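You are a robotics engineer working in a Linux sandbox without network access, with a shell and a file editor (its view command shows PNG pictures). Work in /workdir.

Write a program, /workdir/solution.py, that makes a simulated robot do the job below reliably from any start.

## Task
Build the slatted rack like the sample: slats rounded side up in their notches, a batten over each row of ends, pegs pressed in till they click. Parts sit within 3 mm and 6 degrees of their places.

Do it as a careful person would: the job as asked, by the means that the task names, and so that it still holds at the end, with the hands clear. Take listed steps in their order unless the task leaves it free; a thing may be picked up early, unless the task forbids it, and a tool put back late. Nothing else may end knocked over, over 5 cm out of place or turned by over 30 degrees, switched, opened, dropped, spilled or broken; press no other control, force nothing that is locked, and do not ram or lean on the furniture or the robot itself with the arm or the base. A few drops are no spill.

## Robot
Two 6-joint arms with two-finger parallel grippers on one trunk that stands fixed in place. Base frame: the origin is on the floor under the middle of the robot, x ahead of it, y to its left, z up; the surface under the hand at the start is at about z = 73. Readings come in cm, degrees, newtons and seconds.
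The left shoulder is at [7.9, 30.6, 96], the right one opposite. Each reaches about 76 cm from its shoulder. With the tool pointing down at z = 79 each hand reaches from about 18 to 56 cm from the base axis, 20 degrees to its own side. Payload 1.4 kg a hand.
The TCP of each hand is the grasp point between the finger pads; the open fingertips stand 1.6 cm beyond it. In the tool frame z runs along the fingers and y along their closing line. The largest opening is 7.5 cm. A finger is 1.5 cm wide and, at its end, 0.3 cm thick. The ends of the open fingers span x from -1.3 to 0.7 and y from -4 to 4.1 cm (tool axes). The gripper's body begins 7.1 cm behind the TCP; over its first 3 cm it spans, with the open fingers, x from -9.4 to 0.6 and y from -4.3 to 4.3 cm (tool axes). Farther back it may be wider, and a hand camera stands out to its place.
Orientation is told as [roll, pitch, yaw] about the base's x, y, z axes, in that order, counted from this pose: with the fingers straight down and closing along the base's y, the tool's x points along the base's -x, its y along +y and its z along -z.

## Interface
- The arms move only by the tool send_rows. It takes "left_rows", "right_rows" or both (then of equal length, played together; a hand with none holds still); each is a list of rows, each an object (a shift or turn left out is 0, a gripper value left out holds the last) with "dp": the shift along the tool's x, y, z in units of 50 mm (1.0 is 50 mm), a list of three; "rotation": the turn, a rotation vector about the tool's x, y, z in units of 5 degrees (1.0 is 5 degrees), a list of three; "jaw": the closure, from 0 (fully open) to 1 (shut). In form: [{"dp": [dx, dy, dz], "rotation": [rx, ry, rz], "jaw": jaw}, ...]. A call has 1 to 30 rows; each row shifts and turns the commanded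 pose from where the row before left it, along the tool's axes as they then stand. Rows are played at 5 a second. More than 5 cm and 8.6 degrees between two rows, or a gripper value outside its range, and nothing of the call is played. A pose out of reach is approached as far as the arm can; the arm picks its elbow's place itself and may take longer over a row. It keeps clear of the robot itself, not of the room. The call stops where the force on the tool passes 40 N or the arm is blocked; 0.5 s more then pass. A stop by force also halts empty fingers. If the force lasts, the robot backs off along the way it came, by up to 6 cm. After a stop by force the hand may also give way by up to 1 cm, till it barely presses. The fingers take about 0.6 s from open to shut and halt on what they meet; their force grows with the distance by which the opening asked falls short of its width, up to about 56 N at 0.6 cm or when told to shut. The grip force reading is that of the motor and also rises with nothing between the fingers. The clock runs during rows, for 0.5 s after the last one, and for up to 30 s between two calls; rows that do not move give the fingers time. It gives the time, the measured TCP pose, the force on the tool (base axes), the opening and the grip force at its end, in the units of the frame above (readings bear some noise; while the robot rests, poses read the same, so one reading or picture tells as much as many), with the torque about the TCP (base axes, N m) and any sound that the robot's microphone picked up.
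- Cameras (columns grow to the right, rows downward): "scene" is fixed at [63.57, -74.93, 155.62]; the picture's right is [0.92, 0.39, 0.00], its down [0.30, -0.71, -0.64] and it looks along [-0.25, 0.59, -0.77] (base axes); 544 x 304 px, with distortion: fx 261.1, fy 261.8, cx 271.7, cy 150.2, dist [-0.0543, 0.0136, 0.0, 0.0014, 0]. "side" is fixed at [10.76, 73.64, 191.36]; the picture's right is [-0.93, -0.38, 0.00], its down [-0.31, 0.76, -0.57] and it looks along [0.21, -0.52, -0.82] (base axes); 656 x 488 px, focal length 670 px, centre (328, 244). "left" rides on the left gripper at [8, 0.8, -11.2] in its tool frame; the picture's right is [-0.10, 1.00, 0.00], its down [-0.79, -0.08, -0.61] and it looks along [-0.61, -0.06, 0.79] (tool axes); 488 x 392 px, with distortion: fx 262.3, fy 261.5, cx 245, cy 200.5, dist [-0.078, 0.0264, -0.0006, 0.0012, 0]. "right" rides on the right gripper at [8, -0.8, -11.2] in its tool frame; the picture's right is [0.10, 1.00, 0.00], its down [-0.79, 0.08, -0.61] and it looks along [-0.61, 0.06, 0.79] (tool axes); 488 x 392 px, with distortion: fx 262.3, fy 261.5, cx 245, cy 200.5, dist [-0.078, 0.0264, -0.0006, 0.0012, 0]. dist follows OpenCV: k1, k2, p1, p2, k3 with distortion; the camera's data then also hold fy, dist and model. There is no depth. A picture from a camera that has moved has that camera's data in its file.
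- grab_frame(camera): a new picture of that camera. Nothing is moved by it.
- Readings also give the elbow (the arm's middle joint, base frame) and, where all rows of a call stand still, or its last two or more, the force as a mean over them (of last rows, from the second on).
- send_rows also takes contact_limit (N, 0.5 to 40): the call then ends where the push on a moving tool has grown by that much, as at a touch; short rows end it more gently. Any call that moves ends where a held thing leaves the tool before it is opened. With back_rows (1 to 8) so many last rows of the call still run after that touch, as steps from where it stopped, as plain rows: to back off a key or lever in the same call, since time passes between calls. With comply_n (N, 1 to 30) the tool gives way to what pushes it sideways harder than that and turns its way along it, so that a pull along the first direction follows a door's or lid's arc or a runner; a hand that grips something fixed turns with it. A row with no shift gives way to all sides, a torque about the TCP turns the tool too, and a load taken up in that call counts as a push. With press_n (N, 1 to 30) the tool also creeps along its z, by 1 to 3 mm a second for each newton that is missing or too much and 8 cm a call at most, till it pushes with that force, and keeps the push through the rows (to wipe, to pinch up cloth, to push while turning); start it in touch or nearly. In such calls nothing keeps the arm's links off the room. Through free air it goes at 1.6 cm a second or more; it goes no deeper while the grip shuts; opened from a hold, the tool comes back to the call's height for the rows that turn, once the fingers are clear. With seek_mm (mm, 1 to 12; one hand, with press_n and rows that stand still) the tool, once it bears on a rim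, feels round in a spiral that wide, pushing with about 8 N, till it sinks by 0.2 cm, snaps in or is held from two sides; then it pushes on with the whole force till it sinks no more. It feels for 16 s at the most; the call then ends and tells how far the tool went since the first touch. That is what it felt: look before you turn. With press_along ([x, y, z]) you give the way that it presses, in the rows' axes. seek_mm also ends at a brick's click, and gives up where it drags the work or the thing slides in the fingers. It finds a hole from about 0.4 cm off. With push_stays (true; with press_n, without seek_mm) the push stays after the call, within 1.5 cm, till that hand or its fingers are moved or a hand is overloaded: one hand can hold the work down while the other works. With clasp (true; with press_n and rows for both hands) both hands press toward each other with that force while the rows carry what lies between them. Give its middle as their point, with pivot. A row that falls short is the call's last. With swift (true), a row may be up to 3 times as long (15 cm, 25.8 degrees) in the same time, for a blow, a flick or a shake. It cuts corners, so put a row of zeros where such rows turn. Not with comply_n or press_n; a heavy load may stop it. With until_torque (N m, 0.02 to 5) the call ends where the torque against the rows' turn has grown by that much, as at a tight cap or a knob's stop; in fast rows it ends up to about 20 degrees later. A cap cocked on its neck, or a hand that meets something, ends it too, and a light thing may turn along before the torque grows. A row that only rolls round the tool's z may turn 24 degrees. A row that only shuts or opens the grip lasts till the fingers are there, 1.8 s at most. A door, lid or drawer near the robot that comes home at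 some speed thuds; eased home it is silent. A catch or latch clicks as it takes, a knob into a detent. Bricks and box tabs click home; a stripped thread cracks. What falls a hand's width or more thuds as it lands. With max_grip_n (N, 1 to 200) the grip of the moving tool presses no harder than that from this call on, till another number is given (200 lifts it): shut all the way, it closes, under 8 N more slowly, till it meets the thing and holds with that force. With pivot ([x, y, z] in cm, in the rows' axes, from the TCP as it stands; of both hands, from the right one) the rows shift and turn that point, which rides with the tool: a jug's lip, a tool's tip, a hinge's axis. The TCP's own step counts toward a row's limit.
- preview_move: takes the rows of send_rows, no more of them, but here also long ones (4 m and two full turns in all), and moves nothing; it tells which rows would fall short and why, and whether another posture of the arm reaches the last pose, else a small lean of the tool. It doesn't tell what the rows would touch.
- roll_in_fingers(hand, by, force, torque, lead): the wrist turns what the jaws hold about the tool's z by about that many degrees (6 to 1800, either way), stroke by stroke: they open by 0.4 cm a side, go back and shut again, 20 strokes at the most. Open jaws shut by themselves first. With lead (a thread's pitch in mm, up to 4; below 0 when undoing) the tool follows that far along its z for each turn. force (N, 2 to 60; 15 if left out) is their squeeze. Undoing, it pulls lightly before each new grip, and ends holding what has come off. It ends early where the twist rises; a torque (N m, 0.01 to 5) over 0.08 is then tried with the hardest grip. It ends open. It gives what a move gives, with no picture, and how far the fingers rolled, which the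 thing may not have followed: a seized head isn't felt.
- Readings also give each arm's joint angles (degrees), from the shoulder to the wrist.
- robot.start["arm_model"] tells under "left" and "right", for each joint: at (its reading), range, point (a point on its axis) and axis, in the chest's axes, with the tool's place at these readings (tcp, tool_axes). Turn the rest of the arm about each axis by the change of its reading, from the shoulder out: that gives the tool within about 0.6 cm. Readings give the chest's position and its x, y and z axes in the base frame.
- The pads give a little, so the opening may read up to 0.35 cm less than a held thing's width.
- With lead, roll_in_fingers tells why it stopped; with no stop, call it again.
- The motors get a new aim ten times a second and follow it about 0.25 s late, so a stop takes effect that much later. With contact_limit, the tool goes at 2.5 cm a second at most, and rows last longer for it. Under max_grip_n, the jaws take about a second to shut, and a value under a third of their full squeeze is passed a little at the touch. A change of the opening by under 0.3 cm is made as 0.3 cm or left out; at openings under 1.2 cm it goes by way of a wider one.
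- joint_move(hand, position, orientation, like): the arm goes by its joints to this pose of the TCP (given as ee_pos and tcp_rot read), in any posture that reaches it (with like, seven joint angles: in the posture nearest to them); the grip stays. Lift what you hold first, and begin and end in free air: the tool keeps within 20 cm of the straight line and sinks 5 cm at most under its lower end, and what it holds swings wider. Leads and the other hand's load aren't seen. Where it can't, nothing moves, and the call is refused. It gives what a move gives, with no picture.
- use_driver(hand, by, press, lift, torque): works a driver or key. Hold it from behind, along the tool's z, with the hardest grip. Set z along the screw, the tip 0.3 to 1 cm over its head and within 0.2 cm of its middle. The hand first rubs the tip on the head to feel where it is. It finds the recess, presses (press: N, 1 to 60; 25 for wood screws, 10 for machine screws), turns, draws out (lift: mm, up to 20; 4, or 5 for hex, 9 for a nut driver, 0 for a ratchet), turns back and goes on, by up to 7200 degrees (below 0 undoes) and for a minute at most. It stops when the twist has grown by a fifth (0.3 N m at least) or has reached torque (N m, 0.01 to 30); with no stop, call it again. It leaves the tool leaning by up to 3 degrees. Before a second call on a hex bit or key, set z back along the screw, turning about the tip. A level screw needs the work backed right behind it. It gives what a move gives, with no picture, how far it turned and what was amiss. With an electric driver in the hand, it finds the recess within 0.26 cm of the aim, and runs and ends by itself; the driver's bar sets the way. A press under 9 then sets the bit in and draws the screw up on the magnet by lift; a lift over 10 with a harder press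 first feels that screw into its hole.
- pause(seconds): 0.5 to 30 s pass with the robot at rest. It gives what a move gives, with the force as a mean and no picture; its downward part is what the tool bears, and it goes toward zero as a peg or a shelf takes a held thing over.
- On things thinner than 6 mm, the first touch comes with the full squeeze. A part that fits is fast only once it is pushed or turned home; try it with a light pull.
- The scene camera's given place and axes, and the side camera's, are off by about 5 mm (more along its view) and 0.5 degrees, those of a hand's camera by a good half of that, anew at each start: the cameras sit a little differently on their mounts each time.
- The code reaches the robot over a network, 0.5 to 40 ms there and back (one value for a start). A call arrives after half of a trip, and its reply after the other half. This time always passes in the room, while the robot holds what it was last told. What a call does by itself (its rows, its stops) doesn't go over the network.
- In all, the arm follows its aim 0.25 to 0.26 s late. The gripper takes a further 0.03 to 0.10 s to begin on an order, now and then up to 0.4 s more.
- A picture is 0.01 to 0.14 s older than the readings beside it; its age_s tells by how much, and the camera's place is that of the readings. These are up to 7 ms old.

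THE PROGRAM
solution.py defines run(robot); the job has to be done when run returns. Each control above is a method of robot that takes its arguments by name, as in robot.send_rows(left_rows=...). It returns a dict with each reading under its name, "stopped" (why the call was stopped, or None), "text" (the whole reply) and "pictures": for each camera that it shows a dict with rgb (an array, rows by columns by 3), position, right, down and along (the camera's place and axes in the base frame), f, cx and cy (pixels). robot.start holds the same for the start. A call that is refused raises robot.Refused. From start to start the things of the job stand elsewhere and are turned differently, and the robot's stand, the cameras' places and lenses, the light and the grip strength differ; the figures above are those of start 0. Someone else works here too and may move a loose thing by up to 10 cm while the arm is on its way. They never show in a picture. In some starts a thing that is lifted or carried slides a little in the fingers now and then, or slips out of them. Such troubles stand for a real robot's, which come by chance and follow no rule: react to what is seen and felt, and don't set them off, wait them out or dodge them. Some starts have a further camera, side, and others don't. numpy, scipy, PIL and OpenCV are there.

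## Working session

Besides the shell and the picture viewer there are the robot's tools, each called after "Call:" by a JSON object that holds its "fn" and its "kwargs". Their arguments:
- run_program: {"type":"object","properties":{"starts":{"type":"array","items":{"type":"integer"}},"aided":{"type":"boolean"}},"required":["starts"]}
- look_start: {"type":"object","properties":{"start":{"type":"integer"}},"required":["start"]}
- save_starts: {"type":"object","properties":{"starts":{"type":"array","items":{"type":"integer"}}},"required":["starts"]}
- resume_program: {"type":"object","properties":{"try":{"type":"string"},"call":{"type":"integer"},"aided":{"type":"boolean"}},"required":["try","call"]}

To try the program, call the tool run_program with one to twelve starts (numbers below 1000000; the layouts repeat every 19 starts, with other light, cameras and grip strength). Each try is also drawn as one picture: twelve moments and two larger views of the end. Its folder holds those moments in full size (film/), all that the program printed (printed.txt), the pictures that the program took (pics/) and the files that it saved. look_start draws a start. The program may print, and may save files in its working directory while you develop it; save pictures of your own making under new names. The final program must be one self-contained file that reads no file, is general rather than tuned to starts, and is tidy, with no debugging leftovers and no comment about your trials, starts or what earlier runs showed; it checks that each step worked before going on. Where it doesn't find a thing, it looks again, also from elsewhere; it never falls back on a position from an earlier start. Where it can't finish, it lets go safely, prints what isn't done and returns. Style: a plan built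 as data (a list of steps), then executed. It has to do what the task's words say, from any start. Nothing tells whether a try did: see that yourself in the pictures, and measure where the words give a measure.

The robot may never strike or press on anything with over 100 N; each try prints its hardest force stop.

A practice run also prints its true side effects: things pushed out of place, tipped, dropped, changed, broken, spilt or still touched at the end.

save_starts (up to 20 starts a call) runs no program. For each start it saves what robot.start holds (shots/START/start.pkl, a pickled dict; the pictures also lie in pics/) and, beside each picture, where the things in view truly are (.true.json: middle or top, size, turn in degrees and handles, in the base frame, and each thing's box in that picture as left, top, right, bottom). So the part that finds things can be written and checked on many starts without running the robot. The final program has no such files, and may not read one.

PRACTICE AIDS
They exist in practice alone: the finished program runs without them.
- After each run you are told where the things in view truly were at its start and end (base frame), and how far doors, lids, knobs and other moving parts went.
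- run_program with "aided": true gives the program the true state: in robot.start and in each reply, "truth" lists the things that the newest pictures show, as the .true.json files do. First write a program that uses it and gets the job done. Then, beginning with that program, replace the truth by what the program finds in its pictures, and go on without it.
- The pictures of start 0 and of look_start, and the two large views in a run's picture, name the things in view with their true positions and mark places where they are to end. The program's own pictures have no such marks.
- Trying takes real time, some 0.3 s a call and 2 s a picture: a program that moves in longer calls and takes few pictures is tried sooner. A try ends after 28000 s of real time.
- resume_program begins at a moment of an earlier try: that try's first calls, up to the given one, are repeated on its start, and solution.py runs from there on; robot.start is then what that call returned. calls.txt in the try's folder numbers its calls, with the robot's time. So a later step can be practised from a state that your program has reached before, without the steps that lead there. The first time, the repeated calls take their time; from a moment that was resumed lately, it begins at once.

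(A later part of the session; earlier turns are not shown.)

```bash
cd /workdir; cat src/c_vision.py
```

```text
# ---------------------------------------------------------------- seeing

GAMMA, LUMA, DRAWING_ERROR = 2.2, np.float32([0.3, 0.59, 0.11]), 0.07
OPPONENT = np.array([[0.33, 0.45, 0.22], [1.3, -1.3, 0], [0.65, 0.65, -1.3]])
TABLE_HUE = OPPONENT[1:] @ TABLE_COLOUR
PALE_TINT = np.float32([1.14, 1, 0.62])


def camera_pose(picture):
    axes = np.c_[picture["right"], picture["down"], picture["along"]]
    return pose(squared_up(axes), picture["position"])


def hues(colours):
    return np.log(colours) @ OPPONENT[1:].T


def balanced(rgb):
    """A picture without its colour cast, and with the hue that glare bleaches out of pale wood."""
    sparse = rgb[::4, ::4]
    grey = (norm(hues(sparse) - TABLE_HUE, axis=2) < 0.35) & (abs(sparse[..., 1] - 155) < 85)
    cast = np.median(hues(sparse[grey]), axis=0) - TABLE_HUE if grey.any() else np.zeros(2)
    neutral = rgb / np.exp(np.linalg.solve(OPPONENT, np.r_[0, cast])).astype(np.float32)
    bleached = ((rgb[..., :2].min(2, keepdims=True) - 222) / 20).clip(0, 1)
    return neutral + bleached * (neutral[..., 1:2] * PALE_TINT - neutral)


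class View:
    """A picture with its lens and the pose that it was taken from."""

    def __init__(self, picture, where):
        self.pose = where
        rgb = picture["rgb"].astype(np.float32) + 4
        layers = np.dstack([balanced(rgb), (rgb @ LUMA) ** GAMMA])
        self.layers = cv2.GaussianBlur(layers, (0, 0), 0.6)
        self.image = self.layers[..., :3]
        self.focal = np.array([picture["f"], picture.get("fy", picture["f"])])
        self.middle = np.array([picture["cx"], picture["cy"]])
        self.lens = np.array(picture.get("dist", np.zeros(5)), float)
        self.hidden = self.cover([])

    def cover(self, solids):
        """A mask of the picture's rim and of what these solids (in camera axes) cover."""
        mask = np.ones(self.image.shape[:2], np.uint8)
        mask[1:-1, 1:-1] = 0
        for corners in solids:
            if corners[:, 2].max() > 3:
                cv2.fillConvexPoly(mask, cv2.convexHull(self.pixels(corners).astype(np.int32)), 1)
        return cv2.dilate(mask, np.ones((5, 5), np.uint8))

    def pixels(self, points):
        x, y = (points[:, :2] / np.maximum(points[:, 2:], 0.5)).T
        k1, k2, p1, p2, k3 = self.lens
        r2 = x * x + y * y
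        gain = 1 + np.polyval([k3, k2, k1, 0], np.minimum(r2, 3))
        return self.middle + self.focal * np.c_[x * gain + 2 * p1 * x * y + p2 * (r2 + 2 * x * x),
                                                y * gain + 2 * p2 * x * y + p1 * (r2 + 2 * y * y)]

    def rays(self, pixels):
        """World directions through these pixels, one unit deep along the camera's axis."""
        flat = cv2.undistortPoints(((pixels - self.middle) / self.focal)[:, None], np.eye(3),
                                   self.lens)[:, 0]
        return np.c_[flat, np.ones(len(flat))] @ self.pose[:3, :3].T + 1e-9

    def shows(self, points):
        """Which of these points (in camera axes) are in the clear part of the picture."""
        column, row = np.clip(self.pixels(points), 0, np.array(self.hidden.shape[::-1]) - 1).T
        ahead = (points[:, 2] > 3) & (norm(points[:, :2], axis=1) < 1.5 * points[:, 2])
        return ahead & (self.hidden[row.astype(int), column.astype(int)] == 0)

    def sample(self, pixels):
        return cv2.remap(self.layers, pixels.astype(np.float32), None, cv2.INTER_LINEAR,
                         borderMode=cv2.BORDER_REPLICATE)


def paint(things, origin, rays):
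    """The depth and the (logarithmic) colour expected along each ray."""
    depth, colour = np.full(len(rays), np.inf), np.tile(TABLE_COLOUR, (len(rays), 1))
    for thing in things:
        rotation = thing.pose[:3, :3]
        reach, normal, hollow = thing.shape.cast((origin - thing.centre) @ rotation, rays @ rotation)
        shade = np.log(0.55 + 0.6 * (normal @ rotation[2]).clip(0, 0.75))
        own = np.where(hollow[:, None], HOLE_COLOUR, thing.shape.colour + shade[:, None])
        colour[reach < depth] = own[reach < depth]
        depth = np.minimum(depth, reach)
    return depth, colour


def image_edges(view, thing, index):
    """Where these edge points of a thing fall in a view, and the direction across each edge."""
    seen_from = inverse(view.pose) @ thing.pose
    points = thing.shape.points[index]
    pixels = view.pixels(apply(seen_from, points))
    along = view.pixels(apply(seen_from, points + 0.02 * thing.shape.tangents[index])) - pixels
    length = norm(along, axis=1) + 1e-9
    return pixels, np.c_[-along[:, 1], along[:, 0]] / length[:, None], length / 0.02


def expected_edges(view, thing, scene):
    """The edge points of a thing that should show in a view, with the colour step at each
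    and the side (-1, 1, or 0 for both) on which the thing's own hue lies."""
    points = apply(inverse(view.pose) @ thing.pose, thing.shape.points)
    index = np.flatnonzero(view.shows(points))
    if not len(index):
        return index, None, None
    pixels, across, scale = image_edges(view, thing, index)
    probes = pixels + np.array([-2.0, -0.05, 0.05, 2.0])[:, None, None] * across
    depth, colour = paint(scene, view.pose[:3, 3], view.rays(probes.reshape(-1, 2)))
    depth, colour = depth.reshape(4, -1), colour.reshape(4, -1, 3)
    step = (colour[3] - colour[0]) @ OPPONENT.T
    tints = norm(np.diff(colour, axis=0) @ OPPONENT[1:].T, axis=2)
    light = np.exp(GAMMA * colour @ LUMA)
    jumps = abs(np.diff(light, axis=0)) / light.max(0)
    new_hue = norm(step[:, 1:], axis=1) > 0.12
    rounded = new_hue & (tints[1] > 0.1) & thing.kind.endswith(("slat", "peg"))
    alone = rounded | (jumps[0] + jumps[2] < np.maximum(jumps[1], 0.3))
    alone &= tints[0] + tints[2] < tints[1] + 0.35
    plain = (new_hue & (tints[1] > 0.1)) | ((jumps[1] > 0.45) & (new_hue | (abs(step[:, 0]) > 0.2)))
    plain &= new_hue | (thing.kind != "peg")
    in_front = points[index, 2] - depth[1:3].min(0) < np.where(rounded, 1.5, 0.25)
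    keep = plain & alone & in_front & (scale > 2)
    own = norm((colour - thing.shape.colour) @ OPPONENT[1:].T, axis=2) < 0.01
    step *= np.where(new_hue[:, None], (0.3, 1, 1), (1, 0, 0))
    return index[keep], step[keep], (new_hue * (1.0 * own[3] - own[0]))[keep]


def summit(curves, weights):
    """The place (in samples, with its fraction) and height of each curve's best local peak."""
    before, here, after = curves[:, :-2], curves[:, 1:-1], curves[:, 2:]
    heights = here * (here >= before) * (here >= after)
    rows, best = np.arange(len(curves)), (heights * weights[..., 1:-1]).argmax(1)
    fraction = (before - after) / np.minimum(before - 2 * here + after, -1e-9) / 2
    return best + 1 + fraction[rows, best].clip(-1, 1), (heights * (weights[..., 1:-1] > 0))[rows, best]


def find_edges(view, thing, pixels, across, steps, sides, reach):
    """How far across each expected edge the picture has such a step; nan where it has none.

    Colour picks the edge; brightness, which is sharper, places it wherever it changes too.
    """
    offsets = np.arange(-reach - 2, reach + 2.01, 0.5)
    line = pixels[:, None] + offsets[:, None] * across[:, None]
    along = np.c_[across[:, 1], -across[:, 0]][:, None]
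    profile = sum(view.sample(line + k * along) for k in (-1, 0, 1)) / 3
    slope, offsets = profile[:, 2:] - profile[:, :-2], offsets[1:-1]
    level = cv2.blur(profile[:, 1:-1], (9, 1), borderType=cv2.BORDER_REPLICATE)
    sought = steps / norm(steps, axis=1, keepdims=True) @ OPPONENT
    match = (slope[..., :3] / level[..., :3] * sought[:, None]).sum(2)
    weights = np.exp(-0.6 * (offsets / reach) ** 2)
    if thing.kind == "fingertips":
        match = abs(match)
    else:
        strange = norm(hues(profile[..., :3]) - OPPONENT[1:] @ thing.shape.colour, axis=2)
        match = np.maximum(match, 0.6 * (strange[:, :-2] - strange[:, 2:]) * sides[:, None])
        inner = np.where(sides[:, None] > 0, np.roll(strange, -4, 1), np.roll(strange, 4, 1))[:, 1:-1]
        weights = weights * (0.3 + np.exp(-(inner / 0.3) ** 2))
    place, height = summit(match, weights)
    polarity = np.where(steps[:, 1:].any(1)[:, None], np.sign(slope[..., 3]), np.sign(steps[:, :1]))
    contrast = slope[..., 3] * polarity / level[np.arange(len(place)), place.astype(int), 3:]
    apart = abs(np.arange(len(offsets)) - place[:, None])
    sharp_place, sharpness = summit(contrast, np.maximum(1 - (apart / 4.5) ** 2, 0.1 * (apart < 10)))
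    sharp = sharpness > np.where(abs(sharp_place - place) < 4.5, 0.1, 1)
    found = offsets[0] + np.where(sharp, sharp_place, place) / 2
    return np.where(height > 0.02, found, np.nan)


def measure_edges(lead, expected, reach):
    """How far the expected edges are off, and how they move when the leading part does."""
    slopes, offsets = [], []
    for view, part, index, steps, sides in expected:
        pixels, across, _ = image_edges(view, part, index)
        distance = apply(inverse(view.pose) @ part.pose, part.shape.points[index])[:, 2]
        blur = np.maximum(1, DRAWING_ERROR * view.focal[0] / distance)
        offsets.append(find_edges(view, part, pixels, across, steps, sides, reach) / blur)
        points = apply(inverse(lead.pose) @ part.pose, part.shape.points[index])
        moved = [view.pixels(apply(inverse(view.pose) @ lead.pose @ twist(1e-4 * e), points))
                 for e in np.eye(6)]
        slopes.append((((np.array(moved) - pixels) * across).sum(2) / blur).T / 1e-4)
    return np.vstack(slopes), np.concatenate(offsets)


def fit(views, thing, others, doubt, reach, riders=()):
    """Moves a thing, with riders on it, till its edges lie on those found within reach pixels.

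    doubt tells how far it may be off along (cm) and about (degrees) its own axes. The score is
    the share of the expected edges that is found, in the direction where that share is least.
    """
    guess, prior = thing.pose, np.diag((np.array(doubt) * np.repeat([1, np.pi / 180], 3)) ** -2.0)
    parts = [Thing(part.kind, part.pose) for part in (thing, *riders)]
    thing, seats = parts[0], [inverse(guess) @ rider.pose for rider in riders]
    for turn_number, reach in enumerate([r for r in (20, 14, 10, 7, 4) if r <= reach] + [3, 2]):
        if turn_number % 3 == 0 or reach == 2:
            expected = [(view, part, *expected_edges(view, part, [*parts, *others]))
                        for view in views for part in parts]
            expected = [entry for entry in expected if len(entry[2])]
        if sum(len(entry[2]) for entry in expected) < 12:
            return Thing(thing.kind, guess)
        slopes, offsets = measure_edges(thing, expected, reach)
        found, offsets = np.isfinite(offsets), np.nan_to_num(offsets)
        so_far, step = untwist(inverse(guess) @ thing.pose), np.zeros(6)
        for width in np.geomspace(0.5 * reach, max(0.5, 0.12 * reach), 5):
            weighted = slopes.T * (found / (1 + ((offsets - slopes @ step) / width) ** 2))
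            step = np.linalg.solve(weighted @ slopes + prior, weighted @ offsets - prior @ so_far)
        thing.pose = thing.pose @ twist(step)
        for rider, seat in zip(parts[1:], seats):
            rider.pose = thing.pose @ seat
    agreeing = slopes[found & (abs(offsets - slopes @ step) < 0.9)]
    thing.certainty = agreeing.T @ agreeing
    shares = np.linalg.solve(slopes.T @ slopes + prior, thing.certainty + prior)
    thing.score = min(np.linalg.eigvals(shares).real.min(), len(agreeing) / len(slopes))
    return thing


def presence(view, thing, others):
    """The share of a thing that has its own hue in a view rather than that of what lies behind."""
    middle = np.mean(thing.shape.solids[0], axis=0)
    points = apply(inverse(view.pose) @ thing.pose, middle + 0.6 * (thing.shape.points - middle))
    pixels = view.pixels(np.vstack([points[view.shows(points)], points[:1]]))
    own, behind = (paint(scene, view.pose[:3, 3], view.rays(pixels))[1] @ OPPONENT[1:].T
                   for scene in ([thing, *others], others))
    seen = hues(view.sample(pixels[:, None])[:, 0, :3])
    votes = norm(seen - own, axis=1) < norm(seen - behind, axis=1)
    votes = votes[norm(own - behind, axis=1) > 0.25]
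    return (votes.sum() + 2) / (len(votes) + 4)


def best_of(things, enough=np.inf):
    """The first thing with a score that is enough, or else the one with the highest."""
    best = None
    for thing in things:
        if best is None or thing.score > best.score:
            best = thing
        if best.score > enough:
            break
    return best


def likeness(view, kind):
    """For each pixel: from 1 for the colour of this kind of part to -1 for another."""
    hue, wanted = hues(view.image) - TABLE_HUE, OPPONENT[1:] @ SHAPES[kind].colour - TABLE_HUE
    amount = hue @ wanted / (wanted @ wanted)
    aside = abs(hue @ (wanted[1], -wanted[0])) / (wanted @ wanted) / np.maximum(amount, 0.7)
    like = ((amount - 0.35) / 0.25).clip(0, 1) * ((0.6 - aside) / 0.2).clip(0, 1)
    if kind in ("pale slat", "peg"):
        red = view.image[..., 0]
        glint = red / cv2.morphologyEx(red, cv2.MORPH_OPEN, np.ones((19, 19))) * (red > 200)
        like = np.maximum(like, ((glint - 1.15) / 0.15).clip(0, 1) * (hue[..., 0] > -0.15))
    return 2 * like - 1


def floor_grid(region, cell, height):
    xs, ys = (np.arange(low, high, cell) for low, high in region)
    return np.stack(np.meshgrid(xs, ys, [height], indexing="ij"), -1)[:, :, 0]


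def chart(view, values, grid, others):
    """Per-pixel values laid out on a grid of points; 0 where these are hidden or out of view."""
    seen_from = inverse(view.pose)
    taken = [apply(seen_from @ thing.pose, solid) for thing in others for solid in thing.shape.solids]
    values = (values * (view.hidden + view.cover(taken) == 0)).astype(np.float32)
    points = apply(seen_from, grid.reshape(-1, 3))
    pixels = view.pixels(points).astype(np.float32).reshape(*grid.shape[:2], 2)
    return cv2.remap(values, pixels, None, cv2.INTER_LINEAR) * view.shows(points).reshape(grid.shape[:2])


def stencil(kind, yaw, cell):
    """A kind's outline from above, as weights that are positive in it and negative around it."""
    half = int((norm(SHAPES[kind].corners[:, :2], axis=1).max() + 1.2) / cell)
    inside = np.zeros((2 * half + 1, 2 * half + 1), np.uint8)
    for solid in SHAPES[kind].solids:
        outline = (apply(turn("z", yaw), solid)[:, 1::-1] / cell + half) * 16
        cv2.fillConvexPoly(inside, cv2.convexHull(outline.astype(np.int32)), 1, shift=4)
    distance = cv2.distanceTransform(1 - inside, cv2.DIST_L2, 3) * cell
    around = (distance > 0.2) & (distance < 1.1)
    return ((inside / inside.sum() - around / around.sum()) / 2).astype(np.float32)


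def spot(views, kind, others, height, region, most):
    """Likely places of a kind of part within region (xs, ys), as (x, y, yaw, likelihood)."""
    cell, yaws = {"frame": (0.5, range(-45, 46, 3)), "batten": (0.4, range(-90, 90, 2)),
                  "peg": (0.2, range(0, 360, 15))}.get(kind, (0.3, range(-90, 90, 3)))
    grid = floor_grid(region, cell, height)
    votes = np.array([chart(view, likeness(view, kind), grid, others) for view in views])
    weights = [(30 / norm(grid - view.pose[:3, 3], axis=2)) ** 6 for view in views] * (votes != 0)
    votes = ((votes * weights).sum(0) / (weights.sum(0) + 1e-9)).astype(np.float32)
    scores = np.array([cv2.filter2D(votes, -1, stencil(kind, yaw, cell), borderType=0) for yaw in yaws])
    best, places = scores.max(0), []
    while len(places) < most and best.max() > 0.3:
        i, j = np.unravel_index(best.argmax(), best.shape)
        x, y, yaw = *grid[i, j, :2], yaws[scores[:, i, j].argmax()]
        places.append((x, y, yaw, best[i, j]))
        local = apply(inverse(shift(x, y) @ turn("z", yaw)), grid)
        best[(abs(local) < abs(SHAPES[kind].corners).max(0) + (1.0, 0.6, np.inf)).all(2)] = 0
    return places
```

```bash
cd /workdir; cat src/d_arm.py
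```

```text
# ---------------------------------------------------------------- the arms

JOINTS = [0, 1, 3, 4, 5, 6]      # of the seven angles in a reading, those that move


class Chain:
    """The kinematics of one arm, as its motors tell them."""

    def __init__(self, model, chest):
        self.home = np.radians(model["at"])[JOINTS]
        self.limits = np.radians(model["range"])[JOINTS].T
        self.points = apply(chest, np.array(model["point"])[JOINTS])
        axes = np.array(model["axis"])[JOINTS] @ chest[:3, :3].T
        self.axes = axes / norm(axes, axis=1, keepdims=True)
        self.tool = chest @ pose(squared_up(np.array(model["tool_axes"]).T), model["tcp"])
        self.screws = np.zeros((6, 4, 4))
        for screw, point, axis in zip(self.screws, self.points, self.axes):
            screw[:3, :3], screw[:3, 3] = np.cross(np.eye(3), axis), np.cross(point, axis)

    def links(self, q):
        angle = (q - self.home)[:, None, None]
        steps = np.eye(4) + np.sin(angle) * self.screws
        steps += (1 - np.cos(angle)) * (self.screws @ self.screws)
        return np.array(list(itertools.accumulate(steps, np.matmul)))

    def forward(self, q):
        return self.links(q)[-1] @ self.tool

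    def jacobian(self, q):
        """The tool's pose and how it shifts and turns with each joint."""
        links = self.links(q)
        tool = links[-1] @ self.tool
        axes = (links[:, :3, :3] @ self.axes[:, :, None])[..., 0]
        points = (links[:, :3, :3] @ self.points[:, :, None])[..., 0] + links[:, :3, 3]
        return tool, np.vstack([np.cross(axes, tool[:3, 3] - points).T, axes.T])

    def solve(self, target, q):
        """The joint angles for a pose, sought from q, and by how much they miss it."""
        weight = np.array([1, 1, 1, 15, 15, 15])
        for _ in range(30):
            tool, jacobian = self.jacobian(q)
            rotation = cv2.Rodrigues(target[:3, :3] @ tool[:3, :3].T)[0][:, 0]
            error = np.r_[target[:3, 3] - tool[:3, 3], rotation] * weight
            jacobian = jacobian * weight[:, None]
            step = np.linalg.solve(jacobian.T @ jacobian + 0.3 * np.eye(6), jacobian.T @ error)
            last, q = q, np.clip(q + step * min(1, 0.4 / (abs(step).max() + 1e-12)), *self.limits)
            if abs(q - last).max() < 2e-5:
                break
        return q, norm(error)


class Errors:
    """How the true joints and camera differ from the readings: learnt from pictures."""

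    DOUBT = np.r_[np.radians([0.6, 0.6, 0.6, 2, 2, 3]),      # joint offsets
                  0.3, 0.3, 0.3, np.radians([0.4] * 3),      # camera mount
                  np.radians([0.05, 0.08, 0.3, 0.1])]        # give of three joints, play of the first
    USUAL = np.r_[np.zeros(12), np.radians([0.06, 0.06, 0.35, -0.15])]

    def __init__(self, chain, mount):
        self.chain, self.given_mount, self.values = chain, mount, self.USUAL

    def weight_torques(self, q):
        links = self.chain.links(q)
        points = (links[:, :3, :3] @ self.chain.points[:, :, None])[..., 0] + links[:, :3, 3]
        axis = links[1, :3, :3] @ self.chain.axes[1]
        hand = apply(links[-1] @ self.chain.tool, (-3, 0, -8))
        centres = np.array([points[1] + points[2], points[2] + points[3], points[3] + hand]) / 2
        centres, weights = np.vstack([centres, hand]), np.array([14, 10, 8, 9]) / 100
        lever = np.cross((0, 0, -1), axis)
        signs = self.chain.axes[1:4] @ self.chain.axes[1]
        return signs * [weights[i:] @ (centres[i:] - points[i + 1]) @ lever for i in range(3)]

    def joint_errors(self, q, drive, values):
        errors = values[:6].copy()
        errors[1:4] += values[12:15] * self.weight_torques(q)
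        errors[0] += values[15] * drive
        return errors

    def tool(self, q, drive=0.0, values=None):
        values = self.values if values is None else values
        return self.chain.forward(q + self.joint_errors(q, drive, values))

    def mount(self, values=None):
        return self.given_mount @ twist((self.values if values is None else values)[6:12])


FRICTION = np.radians([0.25, 0.75, 0.55, 0.42, 0.42, 0.38])
STIFFNESS = np.array([8000, 8000, 8000, 1000, 1000, 1000])       # N cm per radian
MOST_BEND = np.array([0.14, 0.165, 0.11, 0.125])                 # more counts as a blocked arm
WRIST_BEND, MOST_SLANT = 0.08, 0.3                               # radians; N per N
BRISK, EASY, SLOW = 1.0, 0.5, 0.12


def within(tolerance, one, other, points):
    """Whether the points of a body agree between two poses, to a tolerance for each axis."""
    return norm((apply(one, points) - apply(other, points)) / tolerance, axis=1).max() < 1


class Arm:
    """One arm: its readings (q), its commanded joint angles (aim) and what it holds (load)."""

    def __init__(self, robot, side):
        start = robot.start
        self.robot, self.side, self.sign = robot, side, 1 if side == "left" else -1
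        chest = pose(squared_up(np.array(start["chest axes"]).T), start["chest position"])
        self.chain = Chain(start["arm_model"][side], chest)
        self.parking = hand_pose((29, 36 * self.sign, 99), lean=8)
        self.q, self.drive, self.clicked = self.chain.home, 0.0, False
        self.read(start)
        picture = robot.grab_frame(camera=side)["pictures"][side]
        mount = inverse(self.chain.forward(self.q)) @ camera_pose(picture)
        self.errors = Errors(self.chain, mount)
        self.aim, self.lead = None, np.array([-FRICTION, FRICTION])
        self.load, self.origin, self.tried = None, None, []

    def read(self, reply):
        angles = Rotation.from_euler("xyz", reply[f"{self.side}_tcp_rot"], degrees=True)
        self.note_tool(pose(angles.as_matrix(), reply[f"{self.side}_ee_pos"]) @ FINGERS_DOWN,
                       np.radians(reply[f"{self.side}_joint angles"])[JOINTS])
        self.opening, self.reply = reply[f"{self.side}_opening"], reply
        self.clicked |= bool(re.search("heard:.*(snap|click)", reply["text"]))

    def note_tool(self, tool, angles):
        """Refines the joint angles by the tool's reading, and follows the first joint's play."""
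        last, self.q = self.q, self.chain.solve(tool, angles)[0]
        self.drive = np.clip(self.drive + (self.q[0] - last[0]) / -Errors.USUAL[15], -1, 1)

    @property
    def tool(self):
        return self.errors.tool(self.q, self.drive)

    def joints_for(self, target):
        """The readings at which the tool is truly at a pose, or None if it is out of reach."""
        offset = apply(target, (-4.4, 0, -16.6)) - self.chain.points[0]
        bearing = np.arctan2(offset[1], offset[0])
        ahead = target @ FINGERS_DOWN
        roll = (bearing - np.arctan2(-ahead[0, 1], ahead[1, 1]) + np.pi) % (2 * np.pi) - np.pi
        if norm(offset[:2]) > 62 or abs(roll) > 2.4:
            return None
        guess = np.array([-self.sign * bearing, 0.5, 1.6, 0.8, np.pi / 2, -self.sign * roll])
        q, miss = self.chain.solve(target, guess)
        q = q - self.errors.joint_errors(q, 0, self.errors.values)
        return q if miss < 0.02 and self.slack(q) > 0 else None

    def slack(self, q):
        """How many degrees the joints are from their limits and the elbow from being straight."""
        (low, high), both = self.chain.limits, np.array([q, q + self.errors.values[:6]])
        return np.degrees(min((both - low).min(), (high - both).min(), (q[2] - 0.27) / 2)) - 3

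    def send(self, rows, **options):
        self.read(self.robot.send_rows(**{f"{self.side}_rows": rows}, **options))
        if self.reply["stopped"] or re.search("out of reach|short", self.reply["text"]):
            self.aim = None
            raise Setback(self.reply["stopped"] or f"the {self.side} arm fell short")

    def play(self, aims, pace, opening=None, rows_per_call=30):
        """Takes the command through these joint angles, easing into and out of each."""
        rows, limits = [], np.array([4, 0.14]) * pace
        for last, aim in zip([self.aim, *aims], aims):
            for count in itertools.count(1):
                shares = (1 - np.cos(np.linspace(0, np.pi, count + 1))) / 2
                poses = [self.chain.forward(last + (aim - last) * share) for share in shares]
                steps = np.array([untwist(inverse(a) @ b) for a, b in zip(poses, poses[1:])])
                if (norm(steps.reshape(-1, 2, 3), axis=2) < limits).all():
                    break
            rows += [{"dp": list(s[:3] / 5), "rotation": list(np.degrees(s[3:]) / 5)} for s in steps]
        if opening is not None:
            rows[0]["jaw"] = 1 - opening / FULL_OPENING
        self.aim = aims[-1]
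        for i in range(0, len(rows), rows_per_call):
            self.send(rows[i:i + rows_per_call])

    def reach(self, goals, pace, opening=None, touching=False):
        """Leads the joints to these goals in turn, commanding them beyond by what friction holds.

        What they then still lack teaches the lead for next time, unless the hand touches a thing.
        """
        play = self.errors.values[15] * np.eye(6)[0]
        aims, last, drive = [], self.q, self.drive
        for goal in goals:
            way = np.clip((goal - last - play * drive) / 0.001, -1, 1)
            drive += abs(way[0]) * (np.sign(way[0]) - drive)
            lead = self.lead.mean(0) + way * (self.lead[1] - self.lead[0]) / 2
            aims += [last + lead, goal - play * drive + lead]
            last = goal - play * drive
        self.play(aims, pace, opening)
        if abs(last - self.q).max() > (0.2 if touching else 0.08):
            self.aim = None
            raise Setback(f"the {self.side} arm is held back")
        if not touching:
            lack = np.clip(last - self.q, -0.01, 0.01)
            self.lead += lack * (0.45 + 0.15 * np.array([-way, way]))

    def move(self, targets, pace=SLOW, **options):
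        """Moves the tool through poses that lie a few centimetres apart at the most."""
        goals = [self.joints_for(target) for target in targets]
        if any(goal is None for goal in goals):
            raise Setback(f"the {self.side} arm does not reach")
        self.reach(goals, pace, **options)

    def settle(self, target, points, tolerance):
        """Moves on to a pose till these points (in tool axes) read within the tolerance."""
        for _ in range(4):
            if not within(tolerance, self.tool, target, points):
                self.move([target])

    def bend(self, q, point, force):
        """By how much the soft joints must be overdriven to push down with a point of the tool.

        Where the wrist is too weak for that, the push slants a little along the hand.
        """
        tool, jacobian = self.chain.jacobian(q)
        moves = jacobian[:3] + np.cross(jacobian[3:].T, tool[:3, :3] @ point).T
        out = np.cross(jacobian[3:, 1], (0, 0, 1)) @ moves / STIFFNESS
        down = -force * moves[2] / STIFFNESS
        slant = (np.clip(down[3], -WRIST_BEND, WRIST_BEND) - down[3]) / out[3]
        return down + out * np.clip(slant, -MOST_SLANT * force, MOST_SLANT * force)

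    def strength(self, q, point):
        """The hardest push in a posture that does not count as a blocked arm."""
        return next(force for force in range(32, 0, -1)
                    if (abs(self.bend(q, point, force)[:4]) < MOST_BEND).all())

    def push(self, point, force):
        bend = self.bend(self.q, point, force)
        aim = self.q + self.lead.mean(0) + np.tanh(bend / FRICTION) * FRICTION + bend
        self.play([aim], 0.2, rows_per_call=3)

    def grip(self, opening, **options):
        still = {"dp": [0, 0, 0]}
        self.send([{**still, "jaw": 1 - opening / FULL_OPENING}, still, still], **options)

    def go_by_joints(self, tool):
        """Moves through free air to a pose as it reads, after which the command is known."""
        angles = Rotation.from_matrix((tool @ FINGERS_DOWN)[:3, :3]).as_euler("xyz", degrees=True)
        self.read(self.robot.joint_move(hand=self.side, position=list(tool[:3, 3]),
                                        orientation=list(angles),
                                        like=self.reply[f"{self.side}_joint angles"]))
        self.aim = self.chain.solve(tool, self.q)[0]

    def back_off(self, height):
        """Rises into free air and takes up the command anew, as after a stop."""
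        rise = int(height - self.tool[2, 3])
        if rise > 0:
            rows = [{"dp": list(self.tool[2, :3] / 5)}] * rise
            self.read(self.robot.send_rows(**{f"{self.side}_rows": rows}))
        bending = max(0, 0.8 - self.q[2]) * np.array([0, -0.5, 1, -0.5, 0, 0])
        try:
            self.go_by_joints(self.chain.forward(self.q + bending))
        except self.robot.Refused:
            self.go_by_joints(self.parking)

    def look(self):
        picture = self.robot.grab_frame(camera=self.side)["pictures"][self.side]
        self.note_tool(camera_pose(picture) @ inverse(self.errors.given_mount), self.q)
        return Sight(self, picture)


class Sight(View):
    """A hand camera's view, with the readings that it was taken at."""

    def __init__(self, arm, picture):
        super().__init__(picture, None)
        self.arm, self.q, self.drive, self.opening = arm, arm.q, arm.drive, arm.opening
        self.place()

    def place(self):
        self.tool, mount = self.arm.errors.tool(self.q, self.drive), self.arm.errors.mount()
        self.pose = self.tool @ mount
        hand = finger_solids(self.opening, FINGER) + [PALM]
        self.hidden = self.cover([apply(inverse(mount), solid) for solid in hand])
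```

```bash
cd /workdir; cat src/e_bench.py
```

```text
# ---------------------------------------------------------------- the bench

class Place:
    """Where a part belongs, in the frame's axes."""

    def __init__(self, name, kind, where, rests_on=()):
        self.name, self.kind, self.pose, self.rests_on = name, kind, where, rests_on


SLAT_PLACES = [Place(f"slat {i + 1} from the right", kind, shift(0, y, NOTCH_FLOOR))
               for i, (kind, y) in enumerate(zip(PATTERN, NOTCH_Y))]
ROWS, SIDES = {"far": HOLE_X, "near": -HOLE_X}, {"right": -HOLE_Y, "left": HOLE_Y}
BATTEN_PLACES = [Place(f"{row} batten", "batten", shift(x, 0, FRAME_TOP) @ turn("z", 90), SLAT_PLACES)
                 for row, x in ROWS.items()]
PEG_PLACES = [Place(f"{row} {side} peg", "peg",
                    shift(x, y, FRAME_TOP + BATTEN_TOP + PEG_HEAD) @ turn("y", 90), [batten])
              for batten, (row, x) in zip(BATTEN_PLACES, ROWS.items()) for side, y in SIDES.items()]
PLACES = SLAT_PLACES + BATTEN_PLACES + PEG_PLACES

TABLE_GUESS, WORK_AREA, CHART_CELL, CLUTTER_HEIGHT = 73.0, ((12, 85), (-70, 70)), 0.5, 4.0
FRAME_BARS = [((x, -17.6, 0), (x + 2.8, 17.6, FRAME_TOP)) for x in (-10, 7.2)]
FRAME_BARS += [((-10, y, 0), (10, y + 2.55, FRAME_TOP)) for y in (-17.6, 15.05)]
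SAMPLE = [((x, -21, 0), (35, 21, top)) for x, top in ((11.5, 7), (15, 13), (19, 25))]


def skin(low, high, gap=1.6):
    """Points all over the faces of a box."""
    points = box(*(np.linspace(a, b, int((b - a) / gap) + 2) for a, b in zip(low, high)))
    return points[(np.isclose(points, low) | np.isclose(points, high)).any(1)]


HAND_BODY = np.vstack([skin((-9.4, -4.4, -13), (0.6, 4.4, -7)), skin((-9, -3.5, -27), (0, 3.5, -13), 4),
                       skin((7, -2.2, -13.1), (9.8, 2.2, -10.3)), skin((1, -1, -13), (6, 1, -11))])
ONE_FINGER = Shape(finger_solids(0, FINGER)[:len(FINGER) - 1], (1, 1, 1), gap=0.6)


def finger_points(opening):
    points = np.vstack([ONE_FINGER.points, ONE_FINGER.corners]) + (0, opening / 2, 0)
    return np.vstack([points, points * (1, -1, 1)])


def cells(points):
    """The indices of these points in the charts of the work area."""
    low, high = np.transpose(WORK_AREA)
    return tuple(((points[:, :2].clip(low, high - 1) - low) / CHART_CELL).round().astype(int).T)


class Room:
    """The obstacles on the bench as they stand now, but for those that are meant to be touched."""

    def __init__(self, bench, without=()):
        boxes = [(bench.frame.pose, *bounds) for bounds in FRAME_BARS]
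        boxes += [(bench.site, *bounds) for bounds in SAMPLE]
        boxes += [(thing.pose, thing.shape.corners.min(0), thing.shape.corners.max(0))
                  for thing in bench.things(without) if thing.kind != "frame"]
        poses, lows, highs = map(np.array, zip(*boxes))
        self.inverses = np.array([inverse(where) for where in poses])
        self.middles, self.halves = (highs + lows)[:, None] / 2, (highs - lows)[:, None] / 2
        self.table, self.clutter = bench.table, bench.clutter

    def solid_gap(self, points):
        """How far the nearest of these points is from a known thing."""
        local = points @ self.inverses[:, :3, :3].transpose(0, 2, 1) + self.inverses[:, None, :3, 3]
        beyond = abs(local - self.middles) - self.halves
        return (norm(beyond.clip(0), axis=2) + beyond.max(2).clip(None, 0)).min()

    def clutter_gap(self, points):
        """How far the nearest of these points is from what may be some other thing."""
        over = points[:, 2] - self.table - CLUTTER_HEIGHT
        return np.maximum(self.clutter[cells(points)], over).min()

    def gap(self, tool, opening, load=None):
        """The clearance of a hand with what it holds."""
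        points = [HAND_BODY, finger_points(opening)]
        if load:
            points.append(apply(load.pose, load.shape.points[::4]))
        points = apply(tool, np.vstack(points))
        return min(self.solid_gap(points), self.clutter_gap(points), points[:, 2].min() - self.table)


class Bench:
    """All that is known of the work: the frame, the parts built into it and the loose ones."""

    def __init__(self, robot):
        self.arms = [Arm(robot, "right"), Arm(robot, "left")]
        self.frame, self.built, self.loose, self.clicked = None, {}, [], set()
        self.table, self.site, self.outline, self.drawn = TABLE_GUESS, None, None, 0.0
        self.clutter = np.full(floor_grid(WORK_AREA, CHART_CELL, 0).shape[:2], np.inf)
        self.mirages = []

    def things(self, without=()):
        built = [Thing(place.kind, self.frame.pose @ where)
                 for place, where in self.built.items() if place not in without]
        return [thing for thing in (self.frame, *built, *self.loose) if thing and thing not in without]

    def level_frame(self):
        """Forgets the tilt that the frame seemed to have from the last hand pose."""
        self.frame.pose = self.lying("frame", *self.frame.centre[:2], heading(self.frame.pose)).pose

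    def lying(self, kind, x, y, yaw):
        """A thing of this kind as it would lie on the table."""
        rest = shift(z=0.96) @ turn("y", 6) if kind == "peg" else np.eye(4)
        return Thing(kind, shift(x, y, self.table) @ turn("z", yaw) @ rest)


# ---------------------------------------------------------------- getting about

MARGIN = 1.5


def route(room, arm, start, end, opening, detours=5):
    """Joint angles that lead from start to end, with detours over whatever is in the way."""
    def gap(q):
        return room.gap(arm.errors.tool(q), opening, arm.load)

    path = np.linspace(start, end, 3 + int(abs(end - start).max() / 0.04))
    gaps = np.array([gap(q) for q in path])
    if gaps.min() > min(MARGIN, gaps[0], gaps[-1]) - 0.3:
        return [end]
    tool = arm.errors.tool(path[gaps.argmin()])
    inward = np.r_[arm.chain.points[0, :2] - tool[:2, 3], 0]
    for length, share in itertools.product((2, 4, 6, 9, 12, 16, 20) if detours else (), (0, 0.5, 1)):
        via = arm.joints_for(shift(*length * (share * inward / norm(inward) + (0, 0, 1))) @ tool)
        if via is not None and gap(via) > MARGIN + 1:
            return (route(room, arm, start, via, opening, detours - 1)
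                    + route(room, arm, via, end, opening, detours - 1))
    raise Setback(f"no free way for the {arm.side} arm")


def travel(bench, arm, target, opening=None):
    """Takes an arm to a pose in free air, after parking the other one."""
    for other in bench.arms:
        if other is not arm and norm(other.tool[:3, 3] - other.parking[:3, 3]) > 8:
            way = route(Room(bench), other, other.q, other.joints_for(other.parking), other.opening)
            other.reach(way, BRISK)
    goal = arm.joints_for(target)
    if goal is None:
        raise Setback(f"the {arm.side} arm does not reach")
    way = route(Room(bench), arm, arm.q, goal, max(arm.opening, opening or 0))
    arm.reach(way, EASY if arm.load else BRISK, opening)


# ---------------------------------------------------------------- taking stock

LOOKOUTS = [[((27, 42, 95), 10, 3), ((42, 46, 97), 10, 12), ((54, 33, 96), 0, 28),
             ((40, 14, 97), -10, 12), ((27, 13, 95), -10, 3)],
            [((25, 52, 96), 35, 8), ((52, 50, 96), -10, 28), ((40, 30, 100), 0, 15),
             ((36, 2, 98), -30, 15), ((24, 22, 94), -25, 0)]]
GAUGING = [((-12, 8, 13), 0, 15), ((-10, 14, 10), -25, 45), ((-8, 16, 13), -70, 15),
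           ((-9, 20, 16), -35, 8)]
FIT_FLOOR = np.r_[[0.03] * 3, np.radians([0.12] * 3)]
SURE = 0.72


def sided(arm, position, yaw, lean):
    """A pose that is given for the left hand, mirrored for the right one."""
    return hand_pose(np.multiply(position, (1, arm.sign, 1)), yaw * arm.sign, lean)


def look_around(bench, lookouts):
    sights = []
    for arm in bench.arms:
        for lookout in lookouts:
            arm.reach([arm.joints_for(sided(arm, *lookout))], BRISK, opening=0)
            sights.append(arm.look())
        arm.reach([arm.joints_for(arm.parking)], BRISK)
    return sights


def weigh(sight, seen, floor):
    """A sighting for the calibration: the thing's pose in camera axes and the weights of it."""
    spread = np.linalg.inv(seen.certainty + 1e-6 * np.eye(6)) + np.diag(floor ** 2)
    return sight, seen.kind, inverse(sight.pose) @ seen.pose, np.linalg.cholesky(np.linalg.inv(spread)).T


def calibrate(bench, sightings):
    """Finds the errors of the arms, and the frame's pose, with which all sightings agree."""
    start = shift(*bench.frame.centre[:2], TABLE_GUESS) @ turn("z", heading(bench.frame.pose))

    def unpack(x):
        values = Errors.USUAL + x[4:].reshape(2, -1) * Errors.DOUBT
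        return dict(zip(bench.arms, values)), start @ twist([*x[:3], 0, 0, x[3]])

    def misfit(x):
        values, frame = unpack(x)
        parts = [x[2:3], x[4:]]
        for sight, kind, seen, weights in sightings:
            errors, own = sight.arm.errors, values[sight.arm]
            thing = inverse(errors.tool(sight.q, sight.drive, own)) @ frame if kind == "frame" else np.eye(4)
            parts.append(weights @ untwist(inverse(errors.mount(own) @ seen) @ thing))
        return np.concatenate(parts)

    guess = [(arm.errors.values - Errors.USUAL) / Errors.DOUBT for arm in bench.arms]
    best = least_squares(misfit, np.r_[np.zeros(4), np.ravel(guess)], loss="soft_l1", f_scale=2.5, max_nfev=8)
    values, bench.frame.pose = unpack(best.x)
    bench.table = bench.frame.centre[2]
    for arm in bench.arms:
        arm.errors.values = values[arm]


def held_things(sight):
    load = sight.arm.load
    return [Thing(load.kind, sight.tool @ load.pose)] if load else []


def fit_frame(bench, sight, guess, doubt, reach, riding=()):
    """Fits the frame from a guess of its pose, together with the parts at the riding places."""
    parts = {place: Thing(place.kind, guess @ where) for place, where in bench.built.items()}
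    riders = [parts.pop(place) for place in riding if place in parts]
    others = [*parts.values(), *bench.loose, *held_things(sight)]
    return fit([sight], Thing("frame", guess), others, doubt, reach, riders)


def seek_frame(bench, sight, doubt):
    """The frame as one sight shows it: where it was, or else wherever its colour is."""
    spots = spot([sight], "frame", [], bench.table + 2.5, ((30, 75), (-30, 30)), 1)
    guesses = [bench.frame] * bool(bench.frame) + [bench.lying("frame", *s[:3]) for s in spots]
    fits = (fit_frame(bench, sight, guess.pose, doubt * np.repeat([1, 3], 3), 14 * doubt + 4)
            for guess in guesses)
    return best_of(fits, 0.6) or Thing("frame", np.eye(4))


def find_frame(bench, sights, doubt, least):
    """Looks for the frame in each sight by itself; gives the sights with what they show."""
    found = [(sight, seek_frame(bench, sight, doubt)) for sight in sights]
    found = [(sight, seen) for sight, seen in found if seen.score > least]
    if not found:
        raise Setback("the frame is not to be seen")
    bench.frame = Thing("frame", best_of(seen for _, seen in found).pose)
    return found


def anchored(bench, sights):
    """Finds the frame anew; gives the sights that show it, placed so that they agree on it."""
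    found = find_frame(bench, sights, 0.4, 0.25)
    bench.level_frame()
    found = [(sight, seen) for sight, seen in found if norm(seen.centre - bench.frame.centre) < 1]
    for sight, seen in found:
        sight.pose = bench.frame.pose @ inverse(seen.pose) @ sight.pose
    return [sight for sight, _ in found]


def gauge_arms(bench, sights):
    """Calibrates both arms from these sights and from close looks at the frame and the fingers."""
    sightings = [weigh(sight, seen, FIT_FLOOR) for sight, seen in find_frame(bench, sights, 1, 0.5)]
    calibrate(bench, sightings)
    for arm, near_frame in itertools.product(bench.arms, GAUGING):
        bench.site = bench.frame.pose
        target = shift(*bench.frame.centre) @ sided(arm, *near_frame)
        q = arm.joints_for(target)
        if q is None or arm.slack(q) < 6 or Room(bench).gap(target, FULL_OPENING) < 3:
            continue
        travel(bench, arm, target, FULL_OPENING)
        sight = arm.look()
        frame = seek_frame(bench, sight, 1)
        sight.hidden = sight.cover([])
        tips = fit([sight], Thing("fingertips", sight.tool), [], np.repeat([0.3, 0.4], 3), 14)
        sightings += [weigh(sight, seen, FIT_FLOOR * looseness)
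                      for seen, looseness in ((frame, 1), (tips, 2)) if seen.score > 0.5]
        calibrate(bench, sightings)
    for arm in bench.arms:
        if sum(sight.arm is arm and kind == "frame" for sight, kind, *_ in sightings) < 3:
            raise Setback(f"the {arm.side} camera sees too little of the frame")


def best_sights(sights, thing):
    """The two sights that should show a thing best."""
    def merit(sight):
        corners = apply(inverse(sight.pose) @ thing.pose, thing.shape.corners)
        return sight.shows(corners).mean() ** 3 / norm(corners.mean(0))

    return sorted(sights, key=merit)[-2:]


def best_fit(sights, thing, others, doubt, reach):
    """A thing as it is fitted in the better of its two best sights, if it has its hue there."""
    fits = []
    for sight in best_sights(sights, thing):
        fits.append(fit([sight], thing, others, doubt, reach))
        fits[-1].score *= min(1, 2 * presence(sight, fits[-1], others))
    return best_of(fits)


def lying_doubt(kind, slip):
    """How far a thing on the table may be from where it is thought to be."""
    return slip, slip, 0.3, 0.7, 6 if kind == "peg" else 0.7, 10 * slip


def likely_poses(bench, place):
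    """The poses in which a part may be found at its place, the likeliest first."""
    poses = [bench.built[place]] if place in bench.built else []
    if place.kind == "peg":
        return poses + [shift(z=height) @ place.pose for height in (0, 0.6, 1.2, 1.7)]
    poses.append(place.pose)
    if place.kind == "batten":
        for angle, sign, end in itertools.product((3.5, 7, 10.5, 14), (1, -1), (-HOLE_Y, HOLE_Y)):
            poses.append(place.pose @ shift(end) @ turn("z", sign * angle) @ shift(-end))
    return poses


def see_built(bench, sights, place, doubt, reach, least=0.3):
    """Notes how a part lies at its place; tells whether it was seen there."""
    others = bench.things([place]) + held_things(sights[0])
    guesses = (Thing(place.kind, bench.frame.pose @ where) for where in likely_poses(bench, place))
    seen = best_of((best_fit(sights, guess, others, doubt, reach) for guess in guesses), 0.65)
    note("built", name=place.name, score=seen.score, known=place in bench.built)
    if seen.score > least:
        bench.built[place] = inverse(bench.frame.pose) @ seen.pose
    return seen.score > least


def list_built_parts(bench, sights):
    """Checks the parts that were built in, and looks for others that have come to their places."""
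    for place in PLACES:
        if place in bench.built or all(below in bench.built for below in place.rests_on):
            doubt, reach = (0.15, 0.15, 0.15, 1, 0.5, 0.5), 4
            if place.kind == "batten":
                doubt, reach = (0.4, 0.4, 0.03, 0.1, 0.1, 1.5), 10
            least = 0.3 if place in bench.built else 0.55
            if place not in bench.clicked and not see_built(bench, sights, place, doubt, reach, least):
                bench.built.pop(place, None)


def chart_colour(bench, sights):
    """Where the work area shows something coloured that is not a known part."""
    grid = floor_grid(WORK_AREA, CHART_CELL, bench.table + 1.5)
    tints = [norm(hues(sight.image) - TABLE_HUE, axis=2) - 0.45 for sight in sights]
    charts = np.array([chart(*pair, grid, bench.things()) for pair in zip(sights, tints)])
    return ((charts > 0).sum(0) > 2 * (charts < 0).sum(0)).astype(np.uint8)


def chart_clutter(bench, sights):
    """Maps how far each spot of the table is outside of the things that are no parts."""
    coloured = cv2.morphologyEx(chart_colour(bench, sights), cv2.MORPH_OPEN, np.ones((4, 4)))
    inside, outside = (cv2.distanceTransform(m, cv2.DIST_L2, 3) for m in (coloured, 1 - coloured))
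    bench.clutter = (outside - inside) * CHART_CELL


def list_loose_parts(bench, sights):
    """Lists as many things of each kind as are still wanted, scored by how sure they are."""
    crowded = cv2.blur(chart_colour(bench, sights).astype(np.float32), (15, 15))
    for kind in ("batten", "green slat", "pale slat", "peg"):
        wanted = sum(place.kind == kind and place not in bench.built for place in PLACES)
        spots = spot(sights, kind, bench.things(), bench.table + 0.8, WORK_AREA, 2 * wanted + 1)
        found = []
        for x, y, yaw, likelihood in spots * bool(wanted):
            guess = bench.lying(kind, x, y, yaw)
            behind, aside, _ = apply(inverse(bench.site), guess.centre)
            if crowded[cells(guess.centre[None])] > 0.8 or (behind > 11.5 and abs(aside) < 21):
                continue
            seen = best_fit(sights, guess, bench.things(), lying_doubt(kind, 1), 7)
            note("spotted", kind=kind, x=x, y=y, yaw=yaw, likelihood=likelihood, score=seen.score)
            misled = sum(old.kind == kind and norm(old.centre - seen.centre) < 2 for old in bench.mirages)
            seen.score = likelihood * (0.5 + seen.score) * 0.75 ** misled
            found += [seen] * int(seen.score > 0.4)
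        bench.loose += sorted(found, key=lambda thing: -thing.score)[:wanted]


def take_stock(bench):
    """Looks the table over, from other places too if need be, till all parts are surely found."""
    sights = []
    for lookouts in LOOKOUTS:
        sights += look_around(bench, lookouts)
        bench.loose = []
        if bench.outline is None:
            gauge_arms(bench, sights)
        for sight in sights:
            sight.place()
        list_built_parts(bench, anchored(bench, sights))
        list_loose_parts(bench, sights)
        chart_clutter(bench, sights)
        sure = [thing for thing in bench.loose if thing.score > SURE]
        if bench.outline is None:
            corners = np.vstack([apply(t.pose, t.shape.corners) for t in (bench.frame, *sure)])
            bench.outline = ConvexHull(corners[:, :2]).equations
        if len(sure) + len(bench.built) == len(PLACES):
            return
```

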